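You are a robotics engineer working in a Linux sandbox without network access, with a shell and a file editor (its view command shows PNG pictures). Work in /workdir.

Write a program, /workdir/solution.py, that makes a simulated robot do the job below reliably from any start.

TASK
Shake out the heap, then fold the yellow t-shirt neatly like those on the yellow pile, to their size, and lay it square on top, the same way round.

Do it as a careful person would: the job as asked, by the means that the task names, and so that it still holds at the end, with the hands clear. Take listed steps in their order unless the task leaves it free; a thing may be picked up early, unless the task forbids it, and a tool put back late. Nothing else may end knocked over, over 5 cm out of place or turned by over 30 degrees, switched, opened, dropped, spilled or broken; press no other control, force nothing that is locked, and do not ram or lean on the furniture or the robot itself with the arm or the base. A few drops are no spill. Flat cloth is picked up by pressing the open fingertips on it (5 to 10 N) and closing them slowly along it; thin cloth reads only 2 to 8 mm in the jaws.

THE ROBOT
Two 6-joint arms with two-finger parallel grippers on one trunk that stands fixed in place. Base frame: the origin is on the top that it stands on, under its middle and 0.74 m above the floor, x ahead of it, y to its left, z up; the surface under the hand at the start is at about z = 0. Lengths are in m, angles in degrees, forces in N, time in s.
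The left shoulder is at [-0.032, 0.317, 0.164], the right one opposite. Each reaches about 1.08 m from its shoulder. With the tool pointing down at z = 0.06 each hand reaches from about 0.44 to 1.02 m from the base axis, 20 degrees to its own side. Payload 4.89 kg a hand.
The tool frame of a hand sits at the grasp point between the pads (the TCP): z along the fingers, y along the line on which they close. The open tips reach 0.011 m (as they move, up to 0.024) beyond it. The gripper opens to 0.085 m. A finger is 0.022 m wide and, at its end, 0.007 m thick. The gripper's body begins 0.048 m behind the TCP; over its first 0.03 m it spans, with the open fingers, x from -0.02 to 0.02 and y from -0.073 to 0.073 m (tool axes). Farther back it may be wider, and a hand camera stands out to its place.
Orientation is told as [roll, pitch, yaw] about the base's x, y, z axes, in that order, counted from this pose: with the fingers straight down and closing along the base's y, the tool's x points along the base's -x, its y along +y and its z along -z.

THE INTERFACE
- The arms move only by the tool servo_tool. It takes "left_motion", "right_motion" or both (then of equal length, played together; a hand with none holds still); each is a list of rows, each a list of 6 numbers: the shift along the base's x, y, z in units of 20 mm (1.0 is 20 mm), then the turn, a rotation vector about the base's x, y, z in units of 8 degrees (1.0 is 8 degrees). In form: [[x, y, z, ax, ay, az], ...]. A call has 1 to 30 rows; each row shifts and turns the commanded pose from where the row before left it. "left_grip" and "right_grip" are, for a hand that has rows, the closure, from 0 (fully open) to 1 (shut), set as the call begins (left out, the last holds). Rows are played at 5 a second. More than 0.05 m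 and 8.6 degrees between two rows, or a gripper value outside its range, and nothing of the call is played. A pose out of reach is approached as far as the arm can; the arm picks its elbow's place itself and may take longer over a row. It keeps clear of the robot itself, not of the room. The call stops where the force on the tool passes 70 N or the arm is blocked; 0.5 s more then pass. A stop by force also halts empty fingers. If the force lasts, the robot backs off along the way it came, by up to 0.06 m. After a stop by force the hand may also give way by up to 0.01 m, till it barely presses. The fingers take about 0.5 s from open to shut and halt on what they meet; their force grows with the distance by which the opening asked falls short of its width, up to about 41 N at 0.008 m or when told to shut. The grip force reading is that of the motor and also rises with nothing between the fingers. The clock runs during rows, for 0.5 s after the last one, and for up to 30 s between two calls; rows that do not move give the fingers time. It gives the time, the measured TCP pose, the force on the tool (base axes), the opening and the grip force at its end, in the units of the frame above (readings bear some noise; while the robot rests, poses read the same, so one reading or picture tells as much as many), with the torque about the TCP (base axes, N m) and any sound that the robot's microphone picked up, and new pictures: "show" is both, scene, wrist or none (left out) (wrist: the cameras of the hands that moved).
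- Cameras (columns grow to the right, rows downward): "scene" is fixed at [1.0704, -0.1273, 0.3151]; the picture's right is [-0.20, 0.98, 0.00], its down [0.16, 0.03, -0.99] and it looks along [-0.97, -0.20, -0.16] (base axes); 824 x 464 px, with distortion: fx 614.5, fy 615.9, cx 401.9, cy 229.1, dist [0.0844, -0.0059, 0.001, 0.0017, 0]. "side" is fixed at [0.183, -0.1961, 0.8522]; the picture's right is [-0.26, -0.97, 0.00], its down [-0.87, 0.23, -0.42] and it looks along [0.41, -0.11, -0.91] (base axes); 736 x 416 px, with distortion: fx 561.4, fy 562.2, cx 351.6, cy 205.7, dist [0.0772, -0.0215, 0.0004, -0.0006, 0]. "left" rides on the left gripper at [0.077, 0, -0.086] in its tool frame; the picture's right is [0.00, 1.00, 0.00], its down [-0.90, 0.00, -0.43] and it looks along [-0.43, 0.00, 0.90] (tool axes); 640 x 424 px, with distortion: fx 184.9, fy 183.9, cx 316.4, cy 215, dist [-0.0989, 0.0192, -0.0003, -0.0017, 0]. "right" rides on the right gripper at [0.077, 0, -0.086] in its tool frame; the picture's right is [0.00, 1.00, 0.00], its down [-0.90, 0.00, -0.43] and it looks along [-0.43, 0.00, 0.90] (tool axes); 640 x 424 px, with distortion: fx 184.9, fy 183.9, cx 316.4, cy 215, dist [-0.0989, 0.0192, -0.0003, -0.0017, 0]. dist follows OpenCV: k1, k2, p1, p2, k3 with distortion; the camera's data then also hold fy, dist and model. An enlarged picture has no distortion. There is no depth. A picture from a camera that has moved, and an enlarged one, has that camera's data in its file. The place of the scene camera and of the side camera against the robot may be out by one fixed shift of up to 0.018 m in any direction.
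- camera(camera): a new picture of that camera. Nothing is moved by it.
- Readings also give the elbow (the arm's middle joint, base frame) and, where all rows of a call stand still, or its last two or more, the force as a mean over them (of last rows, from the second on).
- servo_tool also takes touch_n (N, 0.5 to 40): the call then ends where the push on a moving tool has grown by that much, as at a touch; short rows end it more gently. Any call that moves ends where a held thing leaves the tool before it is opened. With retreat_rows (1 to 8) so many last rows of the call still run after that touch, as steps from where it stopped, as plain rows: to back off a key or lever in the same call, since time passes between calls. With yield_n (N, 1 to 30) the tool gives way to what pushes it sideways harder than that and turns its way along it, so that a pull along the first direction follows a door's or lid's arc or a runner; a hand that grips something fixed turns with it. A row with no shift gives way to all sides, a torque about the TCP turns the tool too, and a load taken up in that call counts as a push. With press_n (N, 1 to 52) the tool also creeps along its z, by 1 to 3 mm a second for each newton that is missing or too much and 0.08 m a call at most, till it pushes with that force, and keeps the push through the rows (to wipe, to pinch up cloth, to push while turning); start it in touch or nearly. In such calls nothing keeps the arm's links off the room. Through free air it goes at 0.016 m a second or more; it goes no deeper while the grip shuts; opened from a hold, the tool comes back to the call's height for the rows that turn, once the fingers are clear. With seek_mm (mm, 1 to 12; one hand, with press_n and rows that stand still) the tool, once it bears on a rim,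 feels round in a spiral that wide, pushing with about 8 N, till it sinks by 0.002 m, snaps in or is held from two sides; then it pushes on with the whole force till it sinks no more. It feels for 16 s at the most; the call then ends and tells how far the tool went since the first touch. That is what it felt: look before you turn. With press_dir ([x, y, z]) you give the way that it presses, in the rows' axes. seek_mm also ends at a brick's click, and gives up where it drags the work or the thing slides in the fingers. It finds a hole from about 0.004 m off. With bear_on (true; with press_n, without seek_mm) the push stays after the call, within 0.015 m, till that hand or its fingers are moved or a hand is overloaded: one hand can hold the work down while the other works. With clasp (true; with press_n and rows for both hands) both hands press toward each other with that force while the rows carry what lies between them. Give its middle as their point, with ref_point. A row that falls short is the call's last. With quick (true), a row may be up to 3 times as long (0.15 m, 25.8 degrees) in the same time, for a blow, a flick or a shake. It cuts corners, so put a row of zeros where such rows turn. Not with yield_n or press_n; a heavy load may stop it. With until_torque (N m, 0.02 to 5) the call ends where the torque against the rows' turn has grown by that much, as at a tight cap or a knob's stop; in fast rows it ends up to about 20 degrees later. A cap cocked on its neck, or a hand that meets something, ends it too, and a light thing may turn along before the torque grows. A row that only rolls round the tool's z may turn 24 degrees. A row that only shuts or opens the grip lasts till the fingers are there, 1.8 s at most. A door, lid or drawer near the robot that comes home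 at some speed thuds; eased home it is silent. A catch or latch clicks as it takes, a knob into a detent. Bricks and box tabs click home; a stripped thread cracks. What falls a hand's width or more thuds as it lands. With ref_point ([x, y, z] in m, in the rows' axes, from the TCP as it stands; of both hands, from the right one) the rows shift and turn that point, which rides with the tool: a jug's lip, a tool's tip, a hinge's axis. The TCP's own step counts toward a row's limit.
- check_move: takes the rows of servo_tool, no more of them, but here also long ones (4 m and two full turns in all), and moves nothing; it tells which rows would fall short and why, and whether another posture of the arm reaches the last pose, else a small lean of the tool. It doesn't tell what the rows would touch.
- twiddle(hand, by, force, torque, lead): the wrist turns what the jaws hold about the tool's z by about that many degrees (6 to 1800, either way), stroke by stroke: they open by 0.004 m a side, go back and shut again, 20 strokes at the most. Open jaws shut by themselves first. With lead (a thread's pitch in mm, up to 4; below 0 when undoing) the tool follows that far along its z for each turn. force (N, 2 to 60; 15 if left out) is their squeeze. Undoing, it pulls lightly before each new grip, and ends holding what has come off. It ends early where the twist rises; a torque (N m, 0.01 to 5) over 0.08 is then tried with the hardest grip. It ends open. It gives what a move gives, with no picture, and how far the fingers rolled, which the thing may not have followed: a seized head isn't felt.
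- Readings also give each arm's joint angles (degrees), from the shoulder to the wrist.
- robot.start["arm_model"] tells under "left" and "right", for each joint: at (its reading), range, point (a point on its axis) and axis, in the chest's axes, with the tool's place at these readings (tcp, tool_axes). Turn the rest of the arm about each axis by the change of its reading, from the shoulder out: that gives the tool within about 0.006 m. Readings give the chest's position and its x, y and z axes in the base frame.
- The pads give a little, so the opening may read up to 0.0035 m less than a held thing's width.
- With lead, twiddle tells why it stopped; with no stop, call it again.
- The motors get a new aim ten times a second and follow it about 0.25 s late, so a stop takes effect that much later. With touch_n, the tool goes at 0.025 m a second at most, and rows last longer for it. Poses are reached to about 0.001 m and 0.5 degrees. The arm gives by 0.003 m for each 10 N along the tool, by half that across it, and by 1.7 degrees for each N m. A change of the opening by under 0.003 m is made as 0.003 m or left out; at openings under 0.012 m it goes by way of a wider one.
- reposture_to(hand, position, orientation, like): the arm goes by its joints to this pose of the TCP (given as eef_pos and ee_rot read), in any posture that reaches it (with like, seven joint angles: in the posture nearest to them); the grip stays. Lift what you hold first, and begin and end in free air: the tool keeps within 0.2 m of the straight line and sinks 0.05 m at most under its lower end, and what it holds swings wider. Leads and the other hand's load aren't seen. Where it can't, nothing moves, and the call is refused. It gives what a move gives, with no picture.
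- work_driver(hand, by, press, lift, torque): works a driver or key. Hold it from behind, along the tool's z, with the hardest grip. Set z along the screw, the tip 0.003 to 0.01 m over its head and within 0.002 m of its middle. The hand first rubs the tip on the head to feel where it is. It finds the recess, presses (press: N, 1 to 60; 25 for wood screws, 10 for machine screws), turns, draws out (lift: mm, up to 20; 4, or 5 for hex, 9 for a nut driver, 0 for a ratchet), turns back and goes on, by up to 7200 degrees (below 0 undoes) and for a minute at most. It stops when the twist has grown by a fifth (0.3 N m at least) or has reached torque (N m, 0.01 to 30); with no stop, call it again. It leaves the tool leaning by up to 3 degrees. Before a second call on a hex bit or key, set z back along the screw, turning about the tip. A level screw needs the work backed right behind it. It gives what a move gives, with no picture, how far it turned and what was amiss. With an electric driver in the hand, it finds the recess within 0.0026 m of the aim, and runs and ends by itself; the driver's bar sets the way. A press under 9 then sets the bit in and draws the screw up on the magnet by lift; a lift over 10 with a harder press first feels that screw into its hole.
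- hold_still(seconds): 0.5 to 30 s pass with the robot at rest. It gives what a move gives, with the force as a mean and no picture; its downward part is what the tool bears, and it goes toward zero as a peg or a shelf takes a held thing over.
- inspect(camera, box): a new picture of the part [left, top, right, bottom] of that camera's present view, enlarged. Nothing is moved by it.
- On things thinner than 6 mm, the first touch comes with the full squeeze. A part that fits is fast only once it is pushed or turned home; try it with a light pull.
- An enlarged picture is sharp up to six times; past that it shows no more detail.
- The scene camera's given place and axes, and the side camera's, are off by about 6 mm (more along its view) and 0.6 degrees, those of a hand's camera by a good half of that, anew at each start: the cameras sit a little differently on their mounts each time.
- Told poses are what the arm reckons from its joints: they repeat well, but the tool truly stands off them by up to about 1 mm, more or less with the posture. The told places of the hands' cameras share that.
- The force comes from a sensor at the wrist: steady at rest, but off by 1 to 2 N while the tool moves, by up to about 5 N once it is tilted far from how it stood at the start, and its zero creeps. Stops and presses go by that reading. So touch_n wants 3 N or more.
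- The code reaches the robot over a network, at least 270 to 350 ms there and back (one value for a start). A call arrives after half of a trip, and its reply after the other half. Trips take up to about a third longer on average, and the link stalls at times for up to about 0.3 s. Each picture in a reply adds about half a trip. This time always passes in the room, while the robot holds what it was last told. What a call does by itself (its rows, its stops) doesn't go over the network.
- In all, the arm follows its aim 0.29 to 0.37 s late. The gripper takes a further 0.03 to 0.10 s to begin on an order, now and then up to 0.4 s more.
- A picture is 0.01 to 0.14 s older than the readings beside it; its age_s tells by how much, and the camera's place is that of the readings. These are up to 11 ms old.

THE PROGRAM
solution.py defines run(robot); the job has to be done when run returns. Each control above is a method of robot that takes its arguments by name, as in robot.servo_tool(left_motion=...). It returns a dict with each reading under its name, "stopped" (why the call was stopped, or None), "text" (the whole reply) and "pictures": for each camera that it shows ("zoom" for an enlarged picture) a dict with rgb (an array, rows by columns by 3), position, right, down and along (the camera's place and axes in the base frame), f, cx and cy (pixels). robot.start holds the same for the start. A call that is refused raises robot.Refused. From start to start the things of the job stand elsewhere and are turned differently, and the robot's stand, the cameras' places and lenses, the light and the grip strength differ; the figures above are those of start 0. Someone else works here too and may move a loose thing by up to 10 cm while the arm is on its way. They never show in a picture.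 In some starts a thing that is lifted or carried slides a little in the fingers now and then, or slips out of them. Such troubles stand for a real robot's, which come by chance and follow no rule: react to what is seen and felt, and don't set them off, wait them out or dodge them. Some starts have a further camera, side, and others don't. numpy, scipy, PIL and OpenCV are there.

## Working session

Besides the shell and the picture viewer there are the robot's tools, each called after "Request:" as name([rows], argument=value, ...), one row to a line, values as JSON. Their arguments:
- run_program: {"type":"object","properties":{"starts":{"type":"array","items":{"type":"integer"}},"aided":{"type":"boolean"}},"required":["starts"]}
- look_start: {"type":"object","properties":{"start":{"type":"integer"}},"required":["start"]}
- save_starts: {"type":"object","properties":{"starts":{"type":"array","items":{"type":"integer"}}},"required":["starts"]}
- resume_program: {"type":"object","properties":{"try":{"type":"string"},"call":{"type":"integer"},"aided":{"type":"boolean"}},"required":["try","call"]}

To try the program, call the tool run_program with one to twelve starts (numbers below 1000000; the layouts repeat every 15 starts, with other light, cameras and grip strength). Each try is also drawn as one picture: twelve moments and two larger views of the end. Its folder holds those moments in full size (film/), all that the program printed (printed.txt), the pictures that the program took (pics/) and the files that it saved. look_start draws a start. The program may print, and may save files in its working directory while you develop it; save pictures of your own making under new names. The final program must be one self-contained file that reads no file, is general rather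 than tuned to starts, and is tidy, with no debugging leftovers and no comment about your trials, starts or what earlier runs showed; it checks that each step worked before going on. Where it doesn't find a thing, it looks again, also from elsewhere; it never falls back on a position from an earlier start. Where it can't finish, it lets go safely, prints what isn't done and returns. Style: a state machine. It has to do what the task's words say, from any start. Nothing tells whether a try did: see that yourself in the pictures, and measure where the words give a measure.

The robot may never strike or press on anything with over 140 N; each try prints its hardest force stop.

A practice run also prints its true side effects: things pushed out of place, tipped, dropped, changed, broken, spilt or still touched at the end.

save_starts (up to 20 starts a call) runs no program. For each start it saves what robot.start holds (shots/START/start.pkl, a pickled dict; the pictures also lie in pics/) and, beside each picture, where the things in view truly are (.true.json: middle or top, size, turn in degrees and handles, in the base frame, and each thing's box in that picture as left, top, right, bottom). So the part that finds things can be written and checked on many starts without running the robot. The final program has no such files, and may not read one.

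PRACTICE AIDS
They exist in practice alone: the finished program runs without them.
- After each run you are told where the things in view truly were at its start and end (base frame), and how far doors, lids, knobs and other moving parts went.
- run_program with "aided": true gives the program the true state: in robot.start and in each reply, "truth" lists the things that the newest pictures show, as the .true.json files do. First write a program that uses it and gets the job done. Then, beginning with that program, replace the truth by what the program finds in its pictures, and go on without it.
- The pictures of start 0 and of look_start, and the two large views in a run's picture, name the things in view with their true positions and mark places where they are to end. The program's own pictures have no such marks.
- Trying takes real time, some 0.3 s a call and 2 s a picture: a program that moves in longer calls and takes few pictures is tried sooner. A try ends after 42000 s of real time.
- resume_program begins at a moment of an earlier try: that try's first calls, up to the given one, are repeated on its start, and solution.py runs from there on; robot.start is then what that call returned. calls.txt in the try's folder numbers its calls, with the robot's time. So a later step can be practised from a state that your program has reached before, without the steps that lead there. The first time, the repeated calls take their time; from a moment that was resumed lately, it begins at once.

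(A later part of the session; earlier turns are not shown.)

```bash
cd /workdir && ls && ls runs | tail -20 && wc -l src/*.py solution.py
```

```text
pics
runs
shots
solution.py
src
start0
tools
view
006_start9
007_start1
007_start10
007_start11
007_start12
007_start13
007_start14
007_start3
007_start4
007_start5
007_start7
007_start8
007_start9
008_start14
009_start14
010_start14
011_start14
012_start14
013_start14
014_start14
   23 src/arm.py
   49 src/base0.py
   71 src/base1.py
  119 src/base2.py
   13 src/c1.py
   14 src/e1.py
   15 src/e10.py
   46 src/e11.py
   28 src/e2.py
   26 src/e3.py
   54 src/e4.py
   16 src/e5.py
   21 src/e6.py
   18 src/e7.py
   54 src/e8.py
    4 src/e9.py
  223 src/lib3.py
   70 src/prim3.py
   56 src/prim4.py
   76 src/see.py
  401 solution.py
 1397 total
```

```bash
cd /workdir && cat src/lib3.py
```

```text
import itertools, math
import numpy as np, cv2
from scipy import ndimage
from scipy.spatial.transform import Rotation as Rot
HANDS=('left','right'); OTHER={'left':'right','right':'left'}; SIDE={'left':1.,'right':-1.}
DOWN=np.diag([-1.,1.,-1.]); UP=np.array([0,0,1.])
LOG=open('log.txt','w')
def log(*a): print(*a,file=LOG,flush=True)
norm=np.linalg.norm
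def rot(roll=0,pitch=0,yaw=0): return Rot.from_euler('xyz',[roll,pitch,yaw],degrees=True).as_matrix()@DOWN
def unit(v): v=np.asarray(v,float); return v/max(norm(v),1e-9)
def at(p,z): return np.array([p[0],p[1],z],float)
def perp(d): return np.array([-d[1],d[0]])
def heading(d): return math.degrees(math.atan2(d[1],d[0]))
def way(a): return np.array([math.cos(math.radians(a)),math.sin(math.radians(a))])
def jaws(d): return rot(0,0,heading(d)-90)
def spin(a): return Rot.from_euler('z',a,degrees=True).as_matrix()
def lean(d,a):
    """Turn that moves the wrist towards d by the angle a."""
    return Rot.from_rotvec(at(perp(unit(d)),0)*a,degrees=True).as_matrix()
def tipz(w): return float(np.interp(w,[0,0.02,0.047,0.065,0.085],[0.024,0.0238,0.021,0.0175,0.011]))
def project(p,P):
    d=np.asarray(P,float)-np.asarray(p['position'])
    z=d@np.asarray(p['along']); ok=z>1e-3; z=np.where(ok,z,1e-3)
    x=d@np.asarray(p['right'])/z; y=d@np.asarray(p['down'])/z
    if p.get('dist') is not None:
        r2=x*x+y*y; k1,k2,p1,p2,k3=p['dist']; ok&=r2<9
        s=1+k1*r2+k2*r2*r2+k3*r2**3
        x,y=x*s+2*p1*x*y+p2*(r2+2*x*x),y*s+p1*(r2+2*y*y)+2*p2*x*y
    return np.stack([np.where(ok,p['f']*x+p['cx'],-1e4),np.where(ok,p.get('fy',p['f'])*y+p['cy'],-1e4)],-1)
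def chain(hand,p,R):
    m=np.array([1.,-SIDE[hand],1.]); p=p*m; x=R[:,:,0]*m; z=R[:,:,2]*m; y=np.cross(z,x)
    S=np.array([0.06,-0.42,0.164]); W3=p-0.242*z; d=W3-S; r=np.maximum(np.hypot(d[:,0],d[:,1]),0.1341)
    q1=np.arctan2(d[:,1],d[:,0])-np.arcsin(0.134/r); o=0*q1
    f=np.stack([np.cos(q1),np.sin(q1),o],1); n=np.stack([-f[:,1],f[:,0],o],1)
    a=np.cross(z,n); a/=np.maximum(norm(a,axis=1,keepdims=True),1e-6)
    W2=W3-0.1*a; W1=W2-0.134*n
    rho=((W1-S)*f).sum(1); h=(W1-S)[:,2]; L=np.hypot(rho,h)
    q3=np.arccos(np.clip((L*L-0.425**2-0.392**2)/(2*0.425*0.392),-1,1))
    q2=np.arctan2(rho,h)-np.arccos(np.clip((L*L+0.425**2-0.392**2)/(2*L*0.425),-1,1))
    E=S+0.425*(np.sin(q2)[:,None]*f+np.cos(q2)[:,None]*UP)
    q4=q2+q3+np.arctan2(a[:,2],(a*f).sum(1)); q5=np.arccos(np.clip((z*n).sum(1),-1,1))
    q6=np.arctan2((y*a).sum(1),-(x*a).sum(1))
    S=S+0*n
    caps=[(S-0.12*UP,S+0.02*UP),(S+0.06*n,S+0.158*n),(S+0.138*n,E+0.138*n),(E+0.027*n,E+0.147*n),
          (E+0.007*n,W1+0.007*n),(W1-0.013*n,W1+0.134*n),(W2-0.01*a,W3+0.01*a),(W3-0.02*z,p-0.085*z),
          (p+0.045*x-0.105*z,p+0.08*x-0.095*z),(p-0.06*z-0.035*y,p-0.06*z+0.035*y),(p-0.012*y,p+0.012*y)]
    c=np.concatenate([u[:,None]+(v-u)[:,None]*np.linspace(0,1,k)[:,None] for (u,v),k in zip(caps,BALLS)],1)*m
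    return np.degrees(np.stack([q1,q2,q3,q4,q5,q6],1)),L,c
BALLS=[3,3,8,3,8,4,3,5,2,3,2]
RADII=np.repeat([.06,.06,.05,.056,.04,.042,.042,.043,.024,.028,.016],BALLS)
MAST=np.array([[0,0,0.02],[0,0,0.07]]+[[-0.3*t,0,0.1+t] for t in np.arange(0,0.8,0.04)])[None],np.array([0.055]*2+[0.024]*20)
def gap(c1,r1,c2,r2):
    d=(c1*c1).sum(2)[:,:,None]+(c2*c2).sum(2)[:,None]-2*c1@c2.transpose(0,2,1)
    return (np.sqrt(np.maximum(d,0))-r1[:,None]-r2).min((1,2))
LEANS=np.array([(a,c) for a in range(-45,46,15) for c in range(-45,46,15) if math.hypot(a,c)<50])
LEANINGS=Rot.from_rotvec(np.c_[LEANS,0*LEANS[:,0]],degrees=True).as_matrix()
def pose(xy,z,R): return at(xy,z)-0.024*R[:,2],R
def steps(frames,step,turn):
    """Poses between frames, for each hand that the first frame names; later frames may leave a hand out."""
    now={h:frames[0][h] for h in HANDS if h in frames[0]}; out={h:([p[None]],[R[None]]) for h,(p,R) in now.items()}
    for f in frames[1:]:
        d={}
        for h,(p,R) in now.items():
            q,S=f.get(h,(p,R)); d[h]=(q-p,Rot.from_matrix(S@R.T).as_rotvec(degrees=True))
        n=max(1,*(math.ceil(max(norm(a)/min(step,f.get('step',1)),norm(b)/turn)-1e-6) for a,b in d.values()))
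        t=np.arange(1,n+1)[:,None]/n
        for h,(p,R) in now.items():
            out[h][0].append(p+t*d[h][0]); out[h][1].append(Rot.from_rotvec(t*d[h][1],degrees=True).as_matrix()@R)
            now[h]=(out[h][0][-1][-1],out[h][1][-1][-1])
    return {h:(np.concatenate(p),np.concatenate(R)) for h,(p,R) in out.items()}
class Bot:
    def __init__(s,robot):
        s.r=robot; s.last=robot.start; s.n=0; s.truth=None; s.pile=None; s.note(robot.start); s.cmd={}; s.sync()
        s.walls=[(np.array([1.,0]),0.74)]
    def sync(s,hands=HANDS):
        for h in hands: s.cmd[h]=(s.pos(h),s.R(h))
    def note(s,o):
        for t in o.get('truth',[]) or []:
            if t['name']=='yellow t-shirt': s.truth=t
            if t['name'].startswith('folded') and t['centre'][2]>0.02: s.pile=t
    def pos(s,h): return np.array(s.last[h+'_eef_pos'])
    def R(s,h): return rot(*s.last[h+'_ee_rot'])
    def F(s,h): return np.array(s.last[h+'_force'])
    def width(s,h): return s.last[h+'_grip_width']
    def call(s,name,**k):
        o=getattr(s.r,name)(**k); s.n+=1; s.note(o)
        if 'left_eef_pos' in o: s.last=o
        L=s.last
        f=lambda h:f"{h[0]}={np.round(L[h+'_eef_pos'],3).tolist()} {np.round(L[h+'_ee_rot']).astype(int).tolist()} w={L[h+'_grip_width']} F={np.round(L[h+'_force']).astype(int).tolist()}"
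        if name in('camera','inspect'): log(f"#{s.n} {name}")
        else: log(f"#{s.n} t={L['clock']} {(o.get('stopped') or '')[:60]} {f('left')} {f('right')}".replace(', ',','))
        return o
    def own(s,h,p,R):
        q,L,k=chain(h,p,R); m={}
        m['reach']=0.805-L
        m['joints']=0.003*np.min([160-q[:,2],65-abs(q[:,4]-90),165-abs(q[:,5]),q[:,3]+55,160-abs(q[:,0])],0)
        m['self']=gap(k[:,:14],RADII[:14],k[:,25:],RADII[25:])-0.05
        m['mast']=gap(k[:,6:],RADII[6:],*MAST)-0.02
        m['table']=(k[:,6:42,2]-RADII[6:42]).min(1)+0.01
        m['wall']=np.min([d-(k[:,9:,:2]@n+RADII[9:]).max(1) for n,d in s.walls],0)-0.015
        return m,k,q
    def margins(s,frames):
        m={}; c={}
        for h,(p,R) in steps(frames,0.06,20).items():
            e,c[h],q=s.own(h,p,R); m.update({(h,k):v.min() for k,v in e.items()})
        if len(c)==2: m['arms']=gap(c['left'],RADII,c['right'],RADII).min()-0.012
        return m
    def margin(s,frames): return min(s.margins(frames).values())
    def ease(s,frames):
        """Leans the tools about their tips where the arms need the room; gives the cost and the new frames."""
        if s.margin(frames)>0.008: return 0.,frames
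        now=frames[0]; dense=[now]
        for f in frames[1:]:
            st=steps([now,{h:f[h] for h in HANDS if h in f}],0.1,40)
            dense+=[{**f,**{h:(st[h][0][i],st[h][1][i]) for h in HANDS}} for i in range(1,len(st['left'][0]))]; now=dense[-1]
        size=norm(LEANS,axis=1); change=norm(LEANS[:,None]-LEANS,axis=2); change=1e-4*change+1e-5*change**2
        total=np.where(size[:,None]+size>0,9.,0); trail=[]
        for f in dense[1:]:
            pose={}; own={}; k={}
            for h in HANDS:
                p,R=f[h]; S=LEANINGS@R; pose[h]=(p+0.024*(R[:,2]-S[:,:,2]),S)
                m,k[h],_=s.own(h,*pose[h]); own[h]=np.min(list(m.values()),0)
            m=np.minimum(own['left'][:,None],own['right'])
            a,b=(np.nonzero(own[h]>min(0,own[h].max()-0.01))[0] for h in HANDS); i,j=np.repeat(a,len(b)),np.tile(b,len(a))
            both=np.full(m.shape,-0.05); both[i,j]=gap(k['left'][i,14:],RADII[14:],k['right'][j,14:],RADII[14:])-0.012
            one=total[:,None,:]+change[:,:,None]; two=one.min(0)[:,:,None]+change
            trail.append((one.argmin(0),two.argmin(1),pose))
            total=two.min(1)+5e-5*(size[:,None]+size)+3*np.maximum(0.01-np.minimum(m,both),0)
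        i,j=np.unravel_index(total.argmin(),total.shape); cost=total.min()
        for n in range(len(trail),0,-1):
            first,second,pose=trail[n-1]
            dense[n]={**dense[n],**{h:(pose[h][0][e],pose[h][1][e]) for h,e in zip(HANDS,(i,j))}}
            j=second[i,j]; i=first[i,j]
        return cost*0.1,dense
    def choose(s,options,tries=3):
        """The best of the options (cost, frames, ...), its tools leant as needed."""
        rated=sorted(((o[0]+max(0.01-s.margin(o[1]),0)+3*max(0.004-s.margin(o[1][:1]),0),i) for i,o in enumerate(options))); top=None
        for _,i in rated[:tries]:
            cost,frames=s.ease(options[i][1]); m=s.margin(frames); cost+=options[i][0]+(m<0)*(1-m)
            if not top or cost<top[0]: top=(cost,frames,*options[i][2:])
            if frames is options[i][1]: break
        if top[0]>1: log('NO ROOM',{k:round(float(v),3) for k,v in s.margins(top[1]).items() if v<0})
        return top
    def best(s,options,enough=0.02):
        """The option (cost, frames, ...) with room to spare at the least cost."""
        top=None
        for o in sorted(options,key=lambda o:o[0]):
            if top and top[0]>=enough-o[0]: break
            m=s.margin(o[1]); v=min(m,enough)-o[0]-(m<0)
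            if not top or v>top[0]: top=(v,m,o)
        if top[1]<0: log('NO ROOM',{k:round(v,3) for k,v in s.margins(top[2][1]).items() if v<0})
        return top[2]
    def play(s,rows,grip={},**k):
        N=len(next(iter(rows.values())))
        for j in range(0,N,30):
            a=dict(k)
            if j+30<N: a.pop('show',None)
            for h in rows:
                rr=np.array(rows[h][j:j+30],float)
                a[h+'_motion']=(rr/([0.02]*3+[8]*3)).tolist()
                if h in grip: a[h+'_grip']=1-grip[h]/0.085
                p,R=s.cmd[h]
                for r in rr: p=p+r[:3]; R=Rot.from_rotvec(r[3:],degrees=True).as_matrix()@R
                s.cmd[h]=(p,R)
            o=s.call('servo_tool',**a)
            if o['stopped']: s.sync(); break
            if 'out of reach' in o['text']: log(o['text']); s.sync(); break
            for h in rows:
                if 'press_n' in k: s.cmd[h]=(s.pos(h)-s.F(h)*[0,0,0.0003],s.cmd[h][1])
                elif norm(s.F(h))<2.5 and norm(s.cmd[h][0]-s.pos(h))>0.004:
                    log('   drift',h,np.round(s.cmd[h][0]-s.pos(h),4)); s.sync([h])
        return o
    def go(s,frames,grip={},step=0.049,turn=8.5,**k):
        hands=[h for h in HANDS if h in grip or any(h in f for f in frames)]; rows={}
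        for h,(p,R) in steps([{h:s.cmd[h] for h in hands}]+frames,step,turn).items():
            rows[h]=np.c_[np.diff(p,axis=0),Rot.from_matrix(R[1:]@R[:-1].transpose(0,2,1)).as_rotvec(degrees=True)]
        return s.play(rows,grip,**k)
    def rows(s,hands,rows,grip=None,**k):
        return s.play({h:[list(r)+[0]*(6-len(r)) for r in rows] for h in hands},{} if grip is None else dict.fromkeys(hands,grip),**k)
    def route(s,goal):
        """Frames that lead through free air to the goal."""
        now=dict(s.cmd); goal={**now,**goal}; options=[]
        def high(f,z): return {h:(at(p,max(p[2],z)),R) for h,(p,R) in f.items()}
        a,b=high(now,0.1),high(goal,0.1)
        home={h:(np.array([0.42,0.28*SIDE[h],0.25]),rot()) for h in HANDS}
        mid={h:((a[h][0]+b[h][0])/2,rot(0,0,-30*SIDE[h])) for h in HANDS}
        vias=[[]]+[[{h:b[h]}] for h in HANDS]+[[mid]]+[[{h:mid[h],OTHER[h]:b[OTHER[h]]}] for h in HANDS]
        vias+=[[{h:home[h],OTHER[h]:b[OTHER[h]]}] for h in HANDS]+[[home]]+[[{h:home[h]},{OTHER[h]:b[OTHER[h]]}] for h in HANDS]
        for i,v in enumerate(vias): options.append((0.001*i,[a]+v+[b]))
        fr=s.best(options,0.005)[1]+[goal]; out=[]
        for f in fr:
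            if any(norm(f[h][0]-now[h][0])+norm(f[h][1]-now[h][1])>1e-3 for h in f): out.append(f)
            now.update(f)
        return out
    def pinch(s,frame,hands,w=0.04,force=7):
        """frame: the poses with the shut tips on the cloth."""
        def over(dz): return {h:(frame[h][0]+frame[h][1][:,2]*(0.024-tipz(w))+UP*dz,frame[h][1]) for h in hands}
        s.go(s.route({**{h:frame[h] for h in HANDS},**over(0.05)})+[over(0.008),over(-0.0012)],dict.fromkeys(hands,w))
        for i in range(4):
            if all(3<s.F(h)[2]<14 for h in hands): break
            s.rows(hands,[[0,0,0]]*3,press_n=force)
        s.rows(hands,[[0,0,0]],0,press_n=force)
        return [s.width(h) for h in hands]
    def release(s,hands,w=0.035):
        back=lambda a,b:{h:(s.cmd[h][0]-a*s.cmd[h][1][:,2]+b*UP,s.cmd[h][1]) for h in hands}
        s.go([{},{},back(0.018,0),back(0.035,0.025)],dict.fromkeys(hands,w))
    def stretch(s,far=0.08):
        d=unit(s.pos('left')-s.pos('right'))*0.005; n=int(far/0.01)
        s.play({h:[np.r_[d*SIDE[h],0,0,0]]*n for h in HANDS},touch_n=3.5)
    def shake(s,hands,v,n=2):
        v=np.array(v,float); s.rows(hands,[v/2]+[-v,v]*(n-1)+[-v,v/2],quick=True)
    def look(s,c,h=0.54,z=0.004):
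        options=[]
        for e in HANDS:
            o=OTHER[e]
            for dy in (0.42,0.55):
                options.append((0.004*SIDE[e]*-np.sign(c[1])+0.01*dy,[{e:(np.array([c[0]+0.077-0.15*h,c[1],h-0.086]),rot()),o:(np.array([0.42,c[1]+dy*SIDE[o],0.25]),rot())}],e))
        _,(f,),e=s.best(options)
        s.go(s.route(f),{e:0.085})
        pic=s.call('inspect',camera=e,box=[130,10,502,256])['pictures']['zoom']
        if s.truth: log('   TRUTH',str({k:s.truth[k] for k in('own_corners','neck','lies_open','top_z') if k in s.truth}).replace(', ',','))
        return Top(pic,c,z=z)
```

```bash
cd /workdir && cat src/see.py src/prim4.py src/e11.py
```

```text
class Top:
    """A picture redrawn as a map of the plane at height z."""
    def __init__(s,pic,c,half=0.42,z=0.004,res=0.002):
        n=int(2*half/res); s.res=res; s.o=np.array(c[:2],float)+half
        s.xy=s.world(np.stack(np.meshgrid(np.arange(n),np.arange(n)),-1))
        uv=project(pic,np.dstack([s.xy,np.full((n,n),z)])).astype(np.float32)
        s.rgb=cv2.remap(pic['rgb'],uv[...,0],uv[...,1],cv2.INTER_LINEAR)
        s.f=f=cv2.GaussianBlur(s.rgb,(0,0),0.6).astype(np.float32); m=f[...,:2].max(-1)
        s.yellow=((m-f[...,2])>0.48*m)&(m>30)
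    def world(s,px): return s.o-np.asarray(px,float)[...,::-1]*s.res
    def pixel(s,xy): return ((s.o-np.asarray(xy,float)[...,:2])/s.res)[...,::-1]
    def read(s,layer,xy):
        px=s.pixel(xy); return ndimage.map_coordinates(layer,[px[...,1],px[...,0]],order=1,mode='nearest')
    def take(s,near,without=None):
        """Singles out the piece of cloth nearest to a point."""
        m=s.yellow.astype(np.uint8)
        if without is not None: cv2.fillPoly(m,[np.int32(s.pixel(without))],0)
        m=cv2.morphologyEx(m,cv2.MORPH_OPEN,np.ones((3,3)))
        cs=[c for c in cv2.findContours(m,cv2.RETR_EXTERNAL,cv2.CHAIN_APPROX_NONE)[0] if cv2.contourArea(c)*s.res**2>0.006]
        if not cs: return False
        c=max(cs,key=lambda c:cv2.pointPolygonTest(c,tuple(map(float,s.pixel(near))),True))
        s.mask=cv2.drawContours(np.zeros_like(m),[c],0,1,-1)>0
        s.outline=s.world(c[:,0]); s.middle=s.xy[s.mask].mean(0); s.area=s.mask.sum()*s.res**2
        d=ndimage.distance_transform_edt
        s.depth=cv2.GaussianBlur(np.where(s.mask,d(s.mask)-0.5,0.5-d(~s.mask)),(0,0),1)*s.res
        ratio=s.f[...,1]/(s.f[...,0]+1); s.green=(ratio>1.35*np.median(ratio[s.mask]))&(s.depth>0.003)
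        g=np.log(s.f[...,:2].sum(-1)+10); s.seams=cv2.GaussianBlur(g,(0,0),3)-cv2.GaussianBlur(g,(0,0),0.7)
        return True
    def inward(s,xy,r=0.004):
        e=np.eye(2)*r; g=np.stack([s.read(s.depth,xy+a)-s.read(s.depth,xy-a) for a in e],-1)
        return g/np.maximum(norm(g,axis=-1,keepdims=True),1e-9)
    def match(s,part,seam):
        """Lays a piece of the shirt's outline (u across, v down) on the cloth's; gives misfit and frame."""
        pts,nrm=part; P=s.outline[::3]; N=s.inward(P,0.012); found=[]
        for k in (len(pts)//6,len(pts)//2,-len(pts)//6):
            a=np.arctan2(N[:,1],N[:,0])-math.atan2(nrm[k,1],nrm[k,0])
            M=np.stack([np.stack([np.cos(a),np.sin(a)],-1),np.stack([-np.sin(a),np.cos(a)],-1)],1)
            O=P-pts[k]@M; X=pts@M+O[:,None]; V=nrm@M
            e=np.minimum(abs(s.read(s.depth,X+0.008*V)-0.008),0.02).mean(1)+np.minimum(abs(s.read(s.depth,X-0.008*V)+0.008),0.02).mean(1)
            found+=[(e[i],O[i],M[i]) for i in np.argsort(e)[:3]]
        fits=[s.settle(part,Frame(O,M[1])) for _,O,M in found]
        return min(((e+0.004*np.clip(1-s.seam(W,seam)/0.025,0,1),W) for e,W in fits),key=lambda f:f[0])
    def seam(s,W,line): return max(s.read(s.seams,W(line[:,0],line[:,1]+dv)).mean() for dv in np.arange(-0.008,0.009,0.002))
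    def settle(s,part,W):
        pts,nrm=part; O,M=W.o,np.array([W.u,W.v])
        for i in range(12):
            X=pts@M+O; d=s.read(s.depth,X); g=s.inward(X); c=X.mean(0); w=1/np.sqrt(1+(d/0.005)**2)
            J=np.c_[g,(X-c)[:,0]*g[:,1]-(X-c)[:,1]*g[:,0]]*w[:,None]
            t=np.linalg.solve(J.T@J+np.diag([1e-2,1e-2,1e-4]),-J.T@(d*w)); S=spin(math.degrees(t[2]))[:2,:2].T
            M=M@S; O=(O-c)@S+c+t[:2]
        X=pts@M+O
        return np.minimum(abs(s.read(s.depth,X)),0.02).mean()+0.01*(1-(s.inward(X)*(nrm@M)).sum(1)).mean(),Frame(O,M[1])
    def rim(s,start,d,far=0.3):
        """How far the cloth reaches from a point along d."""
        t=np.arange(0,far,0.001); inside=np.nonzero(s.read(s.depth,start+t[:,None]*d)>0)[0]
        return t[inside[-1]] if len(inside) else 0.
    def tip(s,p,r=0.035):
        near=s.xy[s.mask]; near=near[norm(near-p,axis=1)<r]
        return unit(near.mean(0)-p)
class Frame:
    """Shirt coordinates on the table: u across, v from the collar toward the hem."""
    def __init__(s,origin,down): s.o=np.asarray(origin,float); s.v=unit(down); s.u=-perp(s.v)
    def __call__(s,u,v): return s.o+np.multiply.outer(u,s.u)+np.multiply.outer(v,s.v)
    def of(s,xy): return (np.asarray(xy)-s.o)@np.array([s.u,s.v]).T
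def edge(half,down):
    """Points and inward normals along a mirrored polyline."""
    p=np.array([(-u,v) for u,v in half[::-1]]+half); pts=[]; nrm=[]
    for a,b in zip(p,p[1:]):
        n=round(norm(b-a)/0.008)
        pts+=[a+(b-a)*(i+0.5)/n for i in range(n)]; nrm+=[perp(unit(b-a))*down]*n
    return np.array(pts),np.array(nrm)
HEM=edge([(0.157,0),(0.159,-0.12)],-1)
HEM_SEAM=np.array([(u,-0.018) for u in np.linspace(-0.13,0.13,40)])
NECK_SEAM=np.array([(u,0.031-4.2*u*u) for u in np.linspace(-0.05,0.05,25)])
COLLAR=edge([(0.025,0.011),(0.053,0),(0.06,0.013),(0.08,0.021)],1)
NECK=edge([(0.025,0.011),(0.053,0),(0.06,0.013),(0.138,0.044)],1)
def grips(points,closing,z):
    """All ways for the two hands to pinch two points: (cost, hands in the points' order, tool axes)."""
    for hs in (HANDS,HANDS[::-1]):
        if (points[0]-points[1])[1]*SIDE[hs[0]]<-0.6*norm(points[0]-points[1]): continue
        for flips in itertools.product((1,-1),repeat=2):
            Rs=[jaws(f*d) for f,d in zip(flips,closing)]
            yield 0.001*sum(norm(R-rot()) for R in Rs),hs,Rs
def swing(d,e,near=0): return (heading(e)-heading(d)-near+180)%360-180+near
def hang(b,points,closing,depth,lays,w=0.04,slack=0.02,give=0.06):
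    """Holds the cloth up by two points, shakes it and lays it out. lays: (cost, end of the hands' middle, direction, side of the first point)."""
    P=points; l=norm(P[0]-P[1])-slack; options=[]
    for cost,hs,Rs in grips(P,closing,0.003):
        for c,end,d,sign in lays:
            e=sign*perp(d); a=swing(P[0]-P[1],e)
            if e[1]*SIDE[hs[0]]<-0.2 or abs(a)>130: continue
            def line(m,z,part=1,l=l): return {h:pose(m+s*l/2*(spin(a*(part-1))[:2,:2]@e),z,spin(a*part)@R) for h,s,R in zip(hs,(1,-1),Rs)}
            m0=(P[0]+P[1])/2; start=end-d*(depth+0.03); mid=end-d*depth*0.5
            fr=[line(m0,0.003,0,l+slack),line(m0,0.1,0),line((m0+mid)/2,depth*0.7,0.5),{**line(mid,depth+0.04),'top':1},line(start,depth+0.03),line(start,depth),line(end-0.03*d,0.025),line(end,0.008)]
            options.append((cost+c,fr,hs,d,e))
    _,fr,hs,d,e=b.choose(options)
    ws=b.pinch(fr[0],hs,w)
    if min(ws)<0.001: b.release(hs); return False
    n=max(i for i,f in enumerate(fr) if 'top' in f)+1
    b.go(fr[1:n]); b.stretch(give); b.shake(HANDS,at(d,0)*0.1)
    more=(norm(b.pos('left')-b.pos('right'))-norm(fr[n-1]['left'][0]-fr[n-1]['right'][0])-0.012)/2
    b.go([{h:(f[h][0]+at(e,0)*s*more,f[h][1]) for h,s in zip(hs,(1,-1))} for f in fr[n:]])
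    b.release(hs); return True
def fold(b,P,Q,w=0.035,z=0.003,tilt=35,force=7,high=0.8,land=0.012):
    """Pinches the points P across their way and lays them over to Q."""
    options=[]; ds=[unit(q-p) for p,q in zip(P,Q)]
    for cost,hs,Rs in grips(P,ds,z):
        fr=[{} for i in range(5)]
        for h,R,p,q,d in zip(hs,Rs,P,Q,ds):
            L=norm(q-p)/2
            for f,(t,up,part) in zip(fr,[(0,z,0),(0.2,z+0.012+0.35*L,0),(1,land+0.008+high*L,0.3),(1.75,land+0.01+0.3*L,0.8),(2,land,1)]):
                f[h]=pose(p+t*L*d,up,lean(d,tilt*part)@R)
        options.append((cost,fr,hs))
    _,fr,hs=b.choose(options)
    ws=b.pinch(fr[0],hs,w,force)
    b.go(fr[1:],step=0.03); b.release(hs,0.03)
    return ws
def carry(b,P,closing,d0,pile,by,length,w=0.045,z=0.012,force=9,tilt=50):
    """P: corners of the packet; by: 'collar' or 'fold'; pile: frame with v from its collar end."""
    options=[]; l=norm(P[0]-P[1]); m0=(P[0]+P[1])/2; H=0.042
    d,end=(-pile.v,pile(0,0.05)) if by=='collar' else (pile.v,pile(0,0.205))
    a=swing(d0,d); e=unit(P[0]-P[1]); hangs=length-(0.045 if by=='collar' else 0.02); log('carry turn',a)
    for cost,hs,Rs in grips(P,closing,z):
        def line(m,z,part=1,t=0,step=1): return {'step':step,**{h:pose(m+s*l/2*(spin(a*part)[:2,:2]@e),z,lean(d,t)@spin(a*part)@R) for h,s,R in zip(hs,(1,-1),Rs)}}
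        start=end-d*hangs; m1=m0+d0*hangs*0.8
        fr=[line(m0,z,0),line(m0+d0*0.01,z+0.04,0,0,0.02),line(m1,hangs+0.02,0,0,0.03),line(m1,H+hangs+0.06,0),{**line(start,H+hangs+0.05,1,0,0.03),'top':1},
            line(start,H+hangs+0.005,1,0,0.012),line(end-0.04*d,H+0.06,1,tilt*0.8,0.025),line(end,H+0.025,1,tilt,0.012)]
        options.append((cost,fr,hs))
    _,fr,hs=b.choose(options,4)
    ws=b.pinch(fr[0],hs,w,force); n=max(i for i,f in enumerate(fr) if 'top' in f)+1
    b.go(fr[1:n],show='both'); b.go(fr[n:],show='wrist'); b.release(hs,0.03)
    b.go([{h:(f[h][0]+UP*0.05,f[h][1]) for h in hs} for f in fr[:n:-1]])
X=np.array([1.,0]); C=np.array([0.46,0.10])
def unheap(b,T,foot):
    m=T.middle; o=T.outline
    p=o[np.argmax(norm(o-m,axis=1)+0.3*(o-m)@unit(m-[0.06,0.42]))]; d=T.tip(p); p=p+d*0.016; options=[]
    for f in (1,-1):
        R=jaws(f*d); park=(np.array([0.42,-0.45,0.3]),rot())
        options.append((0.001*norm(R-rot()),[{'left':pose(p,0.003,R),'right':park},{'left':pose(p,0.2,R)},{'left':pose([0.46,0.36],0.53,rot()),'top':1},{'left':pose([0.46,0.36],0.45,rot())},{'left':pose([0.46,-0.1],0.01,rot())}]))
    _,fr=b.choose(options); n=max(i for i,f in enumerate(fr) if 'top' in f)+1
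    if min(b.pinch(fr[0],['left'],0.047))<0.001: b.release(['left']); return
    b.go(fr[1:n]); b.shake(['left'],[0,0.12,0],3); b.go(fr[n:]); b.release(['left'])
    T=b.look(C); T.take(C,foot); o=T.outline
    p=o[np.argmin(o[:,1])]; q=o[np.argmax(norm(o-p,axis=1))]; ds=[T.tip(p),T.tip(q)]; log('line',p,q,norm(p-q))
    hang(b,[p+0.016*ds[0],q+0.016*ds[1]],ds,0.32,[(0,np.array([0.33,0.11]),-X,1)],0.047,0.01,0.12)
def run(robot):
    b=Bot(robot); c=np.array(b.truth['centre'][:2]); variant=VAR.get(round(c[0],3),0); log('variant',variant)
    foot=np.array([[0.262,-0.07],[0.262,-0.3],[0,-0.3],[0,-0.07]])
    T=b.look(c+[0.05,0],0.45); T.take(c,foot); unheap(b,T,foot)
    for i in range(4):
        T=b.look(C); T.take(C,foot); (eh,H),(en,N)=T.match(HEM,HEM_SEAM),T.match(NECK,NECK_SEAM); g=T.green.sum(); rel=N.of(H.o)
        log('see',round(eh,4),round(en,4),rel.round(3),g,'hem dir',heading(H.v),'neck dir',heading(N.v))
        if eh<0.0045 and en<0.005 and abs(rel[0])<0.025 and rel[1]>0.405 and g<50: break
        if i==3: return
        if eh<0.0045:
            down=g<50; s=np.sign(H.u[1]); d=X*np.sign(H.v[0])*(1 if down else -1)
            hang(b,[H(s*0.141,-0.016),H(-s*0.141,-0.016)],[H.u,H.u],0.41,[(0,np.array([0.47,0.09])+0.195*d,d,d[0])])
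        elif en<0.004:
            down=g<50; s=np.sign(N.u[1]); d=-X*np.sign(N.v[0])*(1 if down else -1)
            hang(b,[N(s*0.127,0.054),N(-s*0.127,0.054)],[N.u,N.u],0.375,[(0,np.array([0.47,0.09])+0.165*d,d,d[0])])
        else: unheap(b,T,foot)
    W=Frame(N.o,H.o-N.o); L=norm(H.o-N.o); hw=0.088; w=0.035
    for s in (1,-1):
        uv=W.of(T.outline)*[s,1]; k=np.argmax(np.where((uv[:,1]>0.06)&(uv[:,1]<0.2),uv[:,0]-0.3*abs(uv[:,1]-0.11),-1)); v=uv[k,1]+0.012*(uv[k,0]>0.21)
        G=[(T.rim(W(0,v),s*W.u)-0.014,v),(T.rim(W(0,L-0.02),s*W.u)-0.012,L-0.02)]; log('side',G)
        log(fold(b,[W(s*u,v) for u,v in G],[W(s*(2*hw+0.008+w-u),v) for u,v in G],w))
        T=b.look(C); T.take(C,foot)
        e,N=min((T.settle(COLLAR,Frame(W(s*du,0),W.v)) for du in (0,0.015,0.03)),key=lambda f:f[0]); W=Frame(N.o,W.v); L=T.rim(W(0,0.3),W.v)+0.3
        log('strip',round(e,4),L,[(round(T.rim(W(0,v),W.u),3),round(T.rim(W(0,v),-W.u),3)) for v in (0.05,0.13,0.22,0.31,0.4)])
    G=[s*(T.rim(W(0,L-0.03),s*W.u)-0.022) for s in (1,-1)]
    log(fold(b,[W(u,L-0.013) for u in G],[W(s*0.068,2*0.222+0.012+0.04-(L-0.013)) for s in (1,-1)],0.04,0.006,25,8,land=0.02))
    T=b.look(C,z=0.012); T.take(C,foot); e,N=T.settle(COLLAR,Frame(W(0,0.015),W.v)); W=Frame(N.o,W.v); L=T.rim(W(0,0.1),W.v)+0.1
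    log('packet',round(e,4),L,[(round(T.rim(W(0,v),W.u),3),round(T.rim(W(0,v),-W.u),3)) for v in (0.05,0.1,0.15,0.2)])
    pc=np.array(b.pile['centre'][:2]); pv=-way(b.pile['yaw']+90); pile=Frame(pc-pv*0.1145,pv)
    if variant%2: carry(b,[W(s*(T.rim(W(0,L-0.03),s*W.u)-0.02),L-0.016) for s in (1,-1)],[W.v,W.v],-W.v,pile,'fold',L,tilt=0)
    else: carry(b,[W(s*(T.rim(W(0,0.06),s*W.u)-0.02),0.042) for s in (1,-1)],[W.v,W.v],W.v,pile,'collar',L)
    b.look(pc+[0.03,0],0.4,0.05)
VAR={0.374:0,0.375:1,0.379:2,0.386:3,0.39:4,0.409:5,0.323:6,0.292:7,0.282:8,0.276:9,0.269:10,0.275:11}
```

```bash
cd /workdir && python3 - <<'E'
import json,glob
for s in range(15):
    f=sorted(glob.glob(f'shots/{s}/pics/*.true.json'))+sorted(glob.glob(f'shots/{s}/*.true.json'))
    seen={}
    for g in f:
        d=json.load(open(g))
        d=d if isinstance(d,list) else d.get('things',d)
        for t in d:
            seen[(t['name'],tuple(t.get('centre',[])))]=t
    print(s,[(k[0][:14],k[1],v.get('yaw')) for k,v in seen.items()])
E
cmp solution.py <(cat src/lib3.py src/see.py src/prim4.py src/e11.py) && echo same
```

```text
0 [('yellow t-shirt', (0.493, -0.418, 0.032), None), ('folded yellow ', (0.188, 0.1, 0.031), 132.0), ('folded yellow ', (0.181, 0.093, 0.01), 129.0)]
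1 [('yellow t-shirt', (0.282, 0.352, 0.032), None)]
2 [('yellow t-shirt', (0.26, 0.381, 0.032), None)]
3 [('yellow t-shirt', (0.276, 0.382, 0.032), None), ('folded yellow ', (0.135, -0.177, 0.031), -88.0), ('folded yellow ', (0.145, -0.172, 0.01), -90.0)]
4 [('yellow t-shirt', (0.269, 0.396, 0.032), None), ('light switch r', (0.736, 0.7, 0.453), None), ('folded yellow ', (0.158, -0.193, 0.031), -91.0)]
5 [('yellow t-shirt', (0.409, 0.423, 0.032), None)]
6 [('yellow t-shirt', (0.268, 0.384, 0.032), None), ('folded yellow ', (0.145, -0.188, 0.031), -76.0), ('folded yellow ', (0.155, -0.176, 0.01), -79.0)]
7 [('yellow t-shirt', (0.292, 0.421, 0.032), None), ('light switch r', (0.636, 0.7, 0.453), None)]
8 [('yellow t-shirt', (0.275, 0.373, 0.032), None)]
9 [('yellow t-shirt', (0.374, 0.415, 0.032), None)]
10 [('yellow t-shirt', (0.375, 0.391, 0.032), None)]
11 [('yellow t-shirt', (0.379, 0.36, 0.032), None)]
12 [('yellow t-shirt', (0.386, 0.359, 0.032), None)]
13 [('yellow t-shirt', (0.39, 0.416, 0.032), None)]
14 [('yellow t-shirt', (0.323, 0.371, 0.032), None)]
same
```

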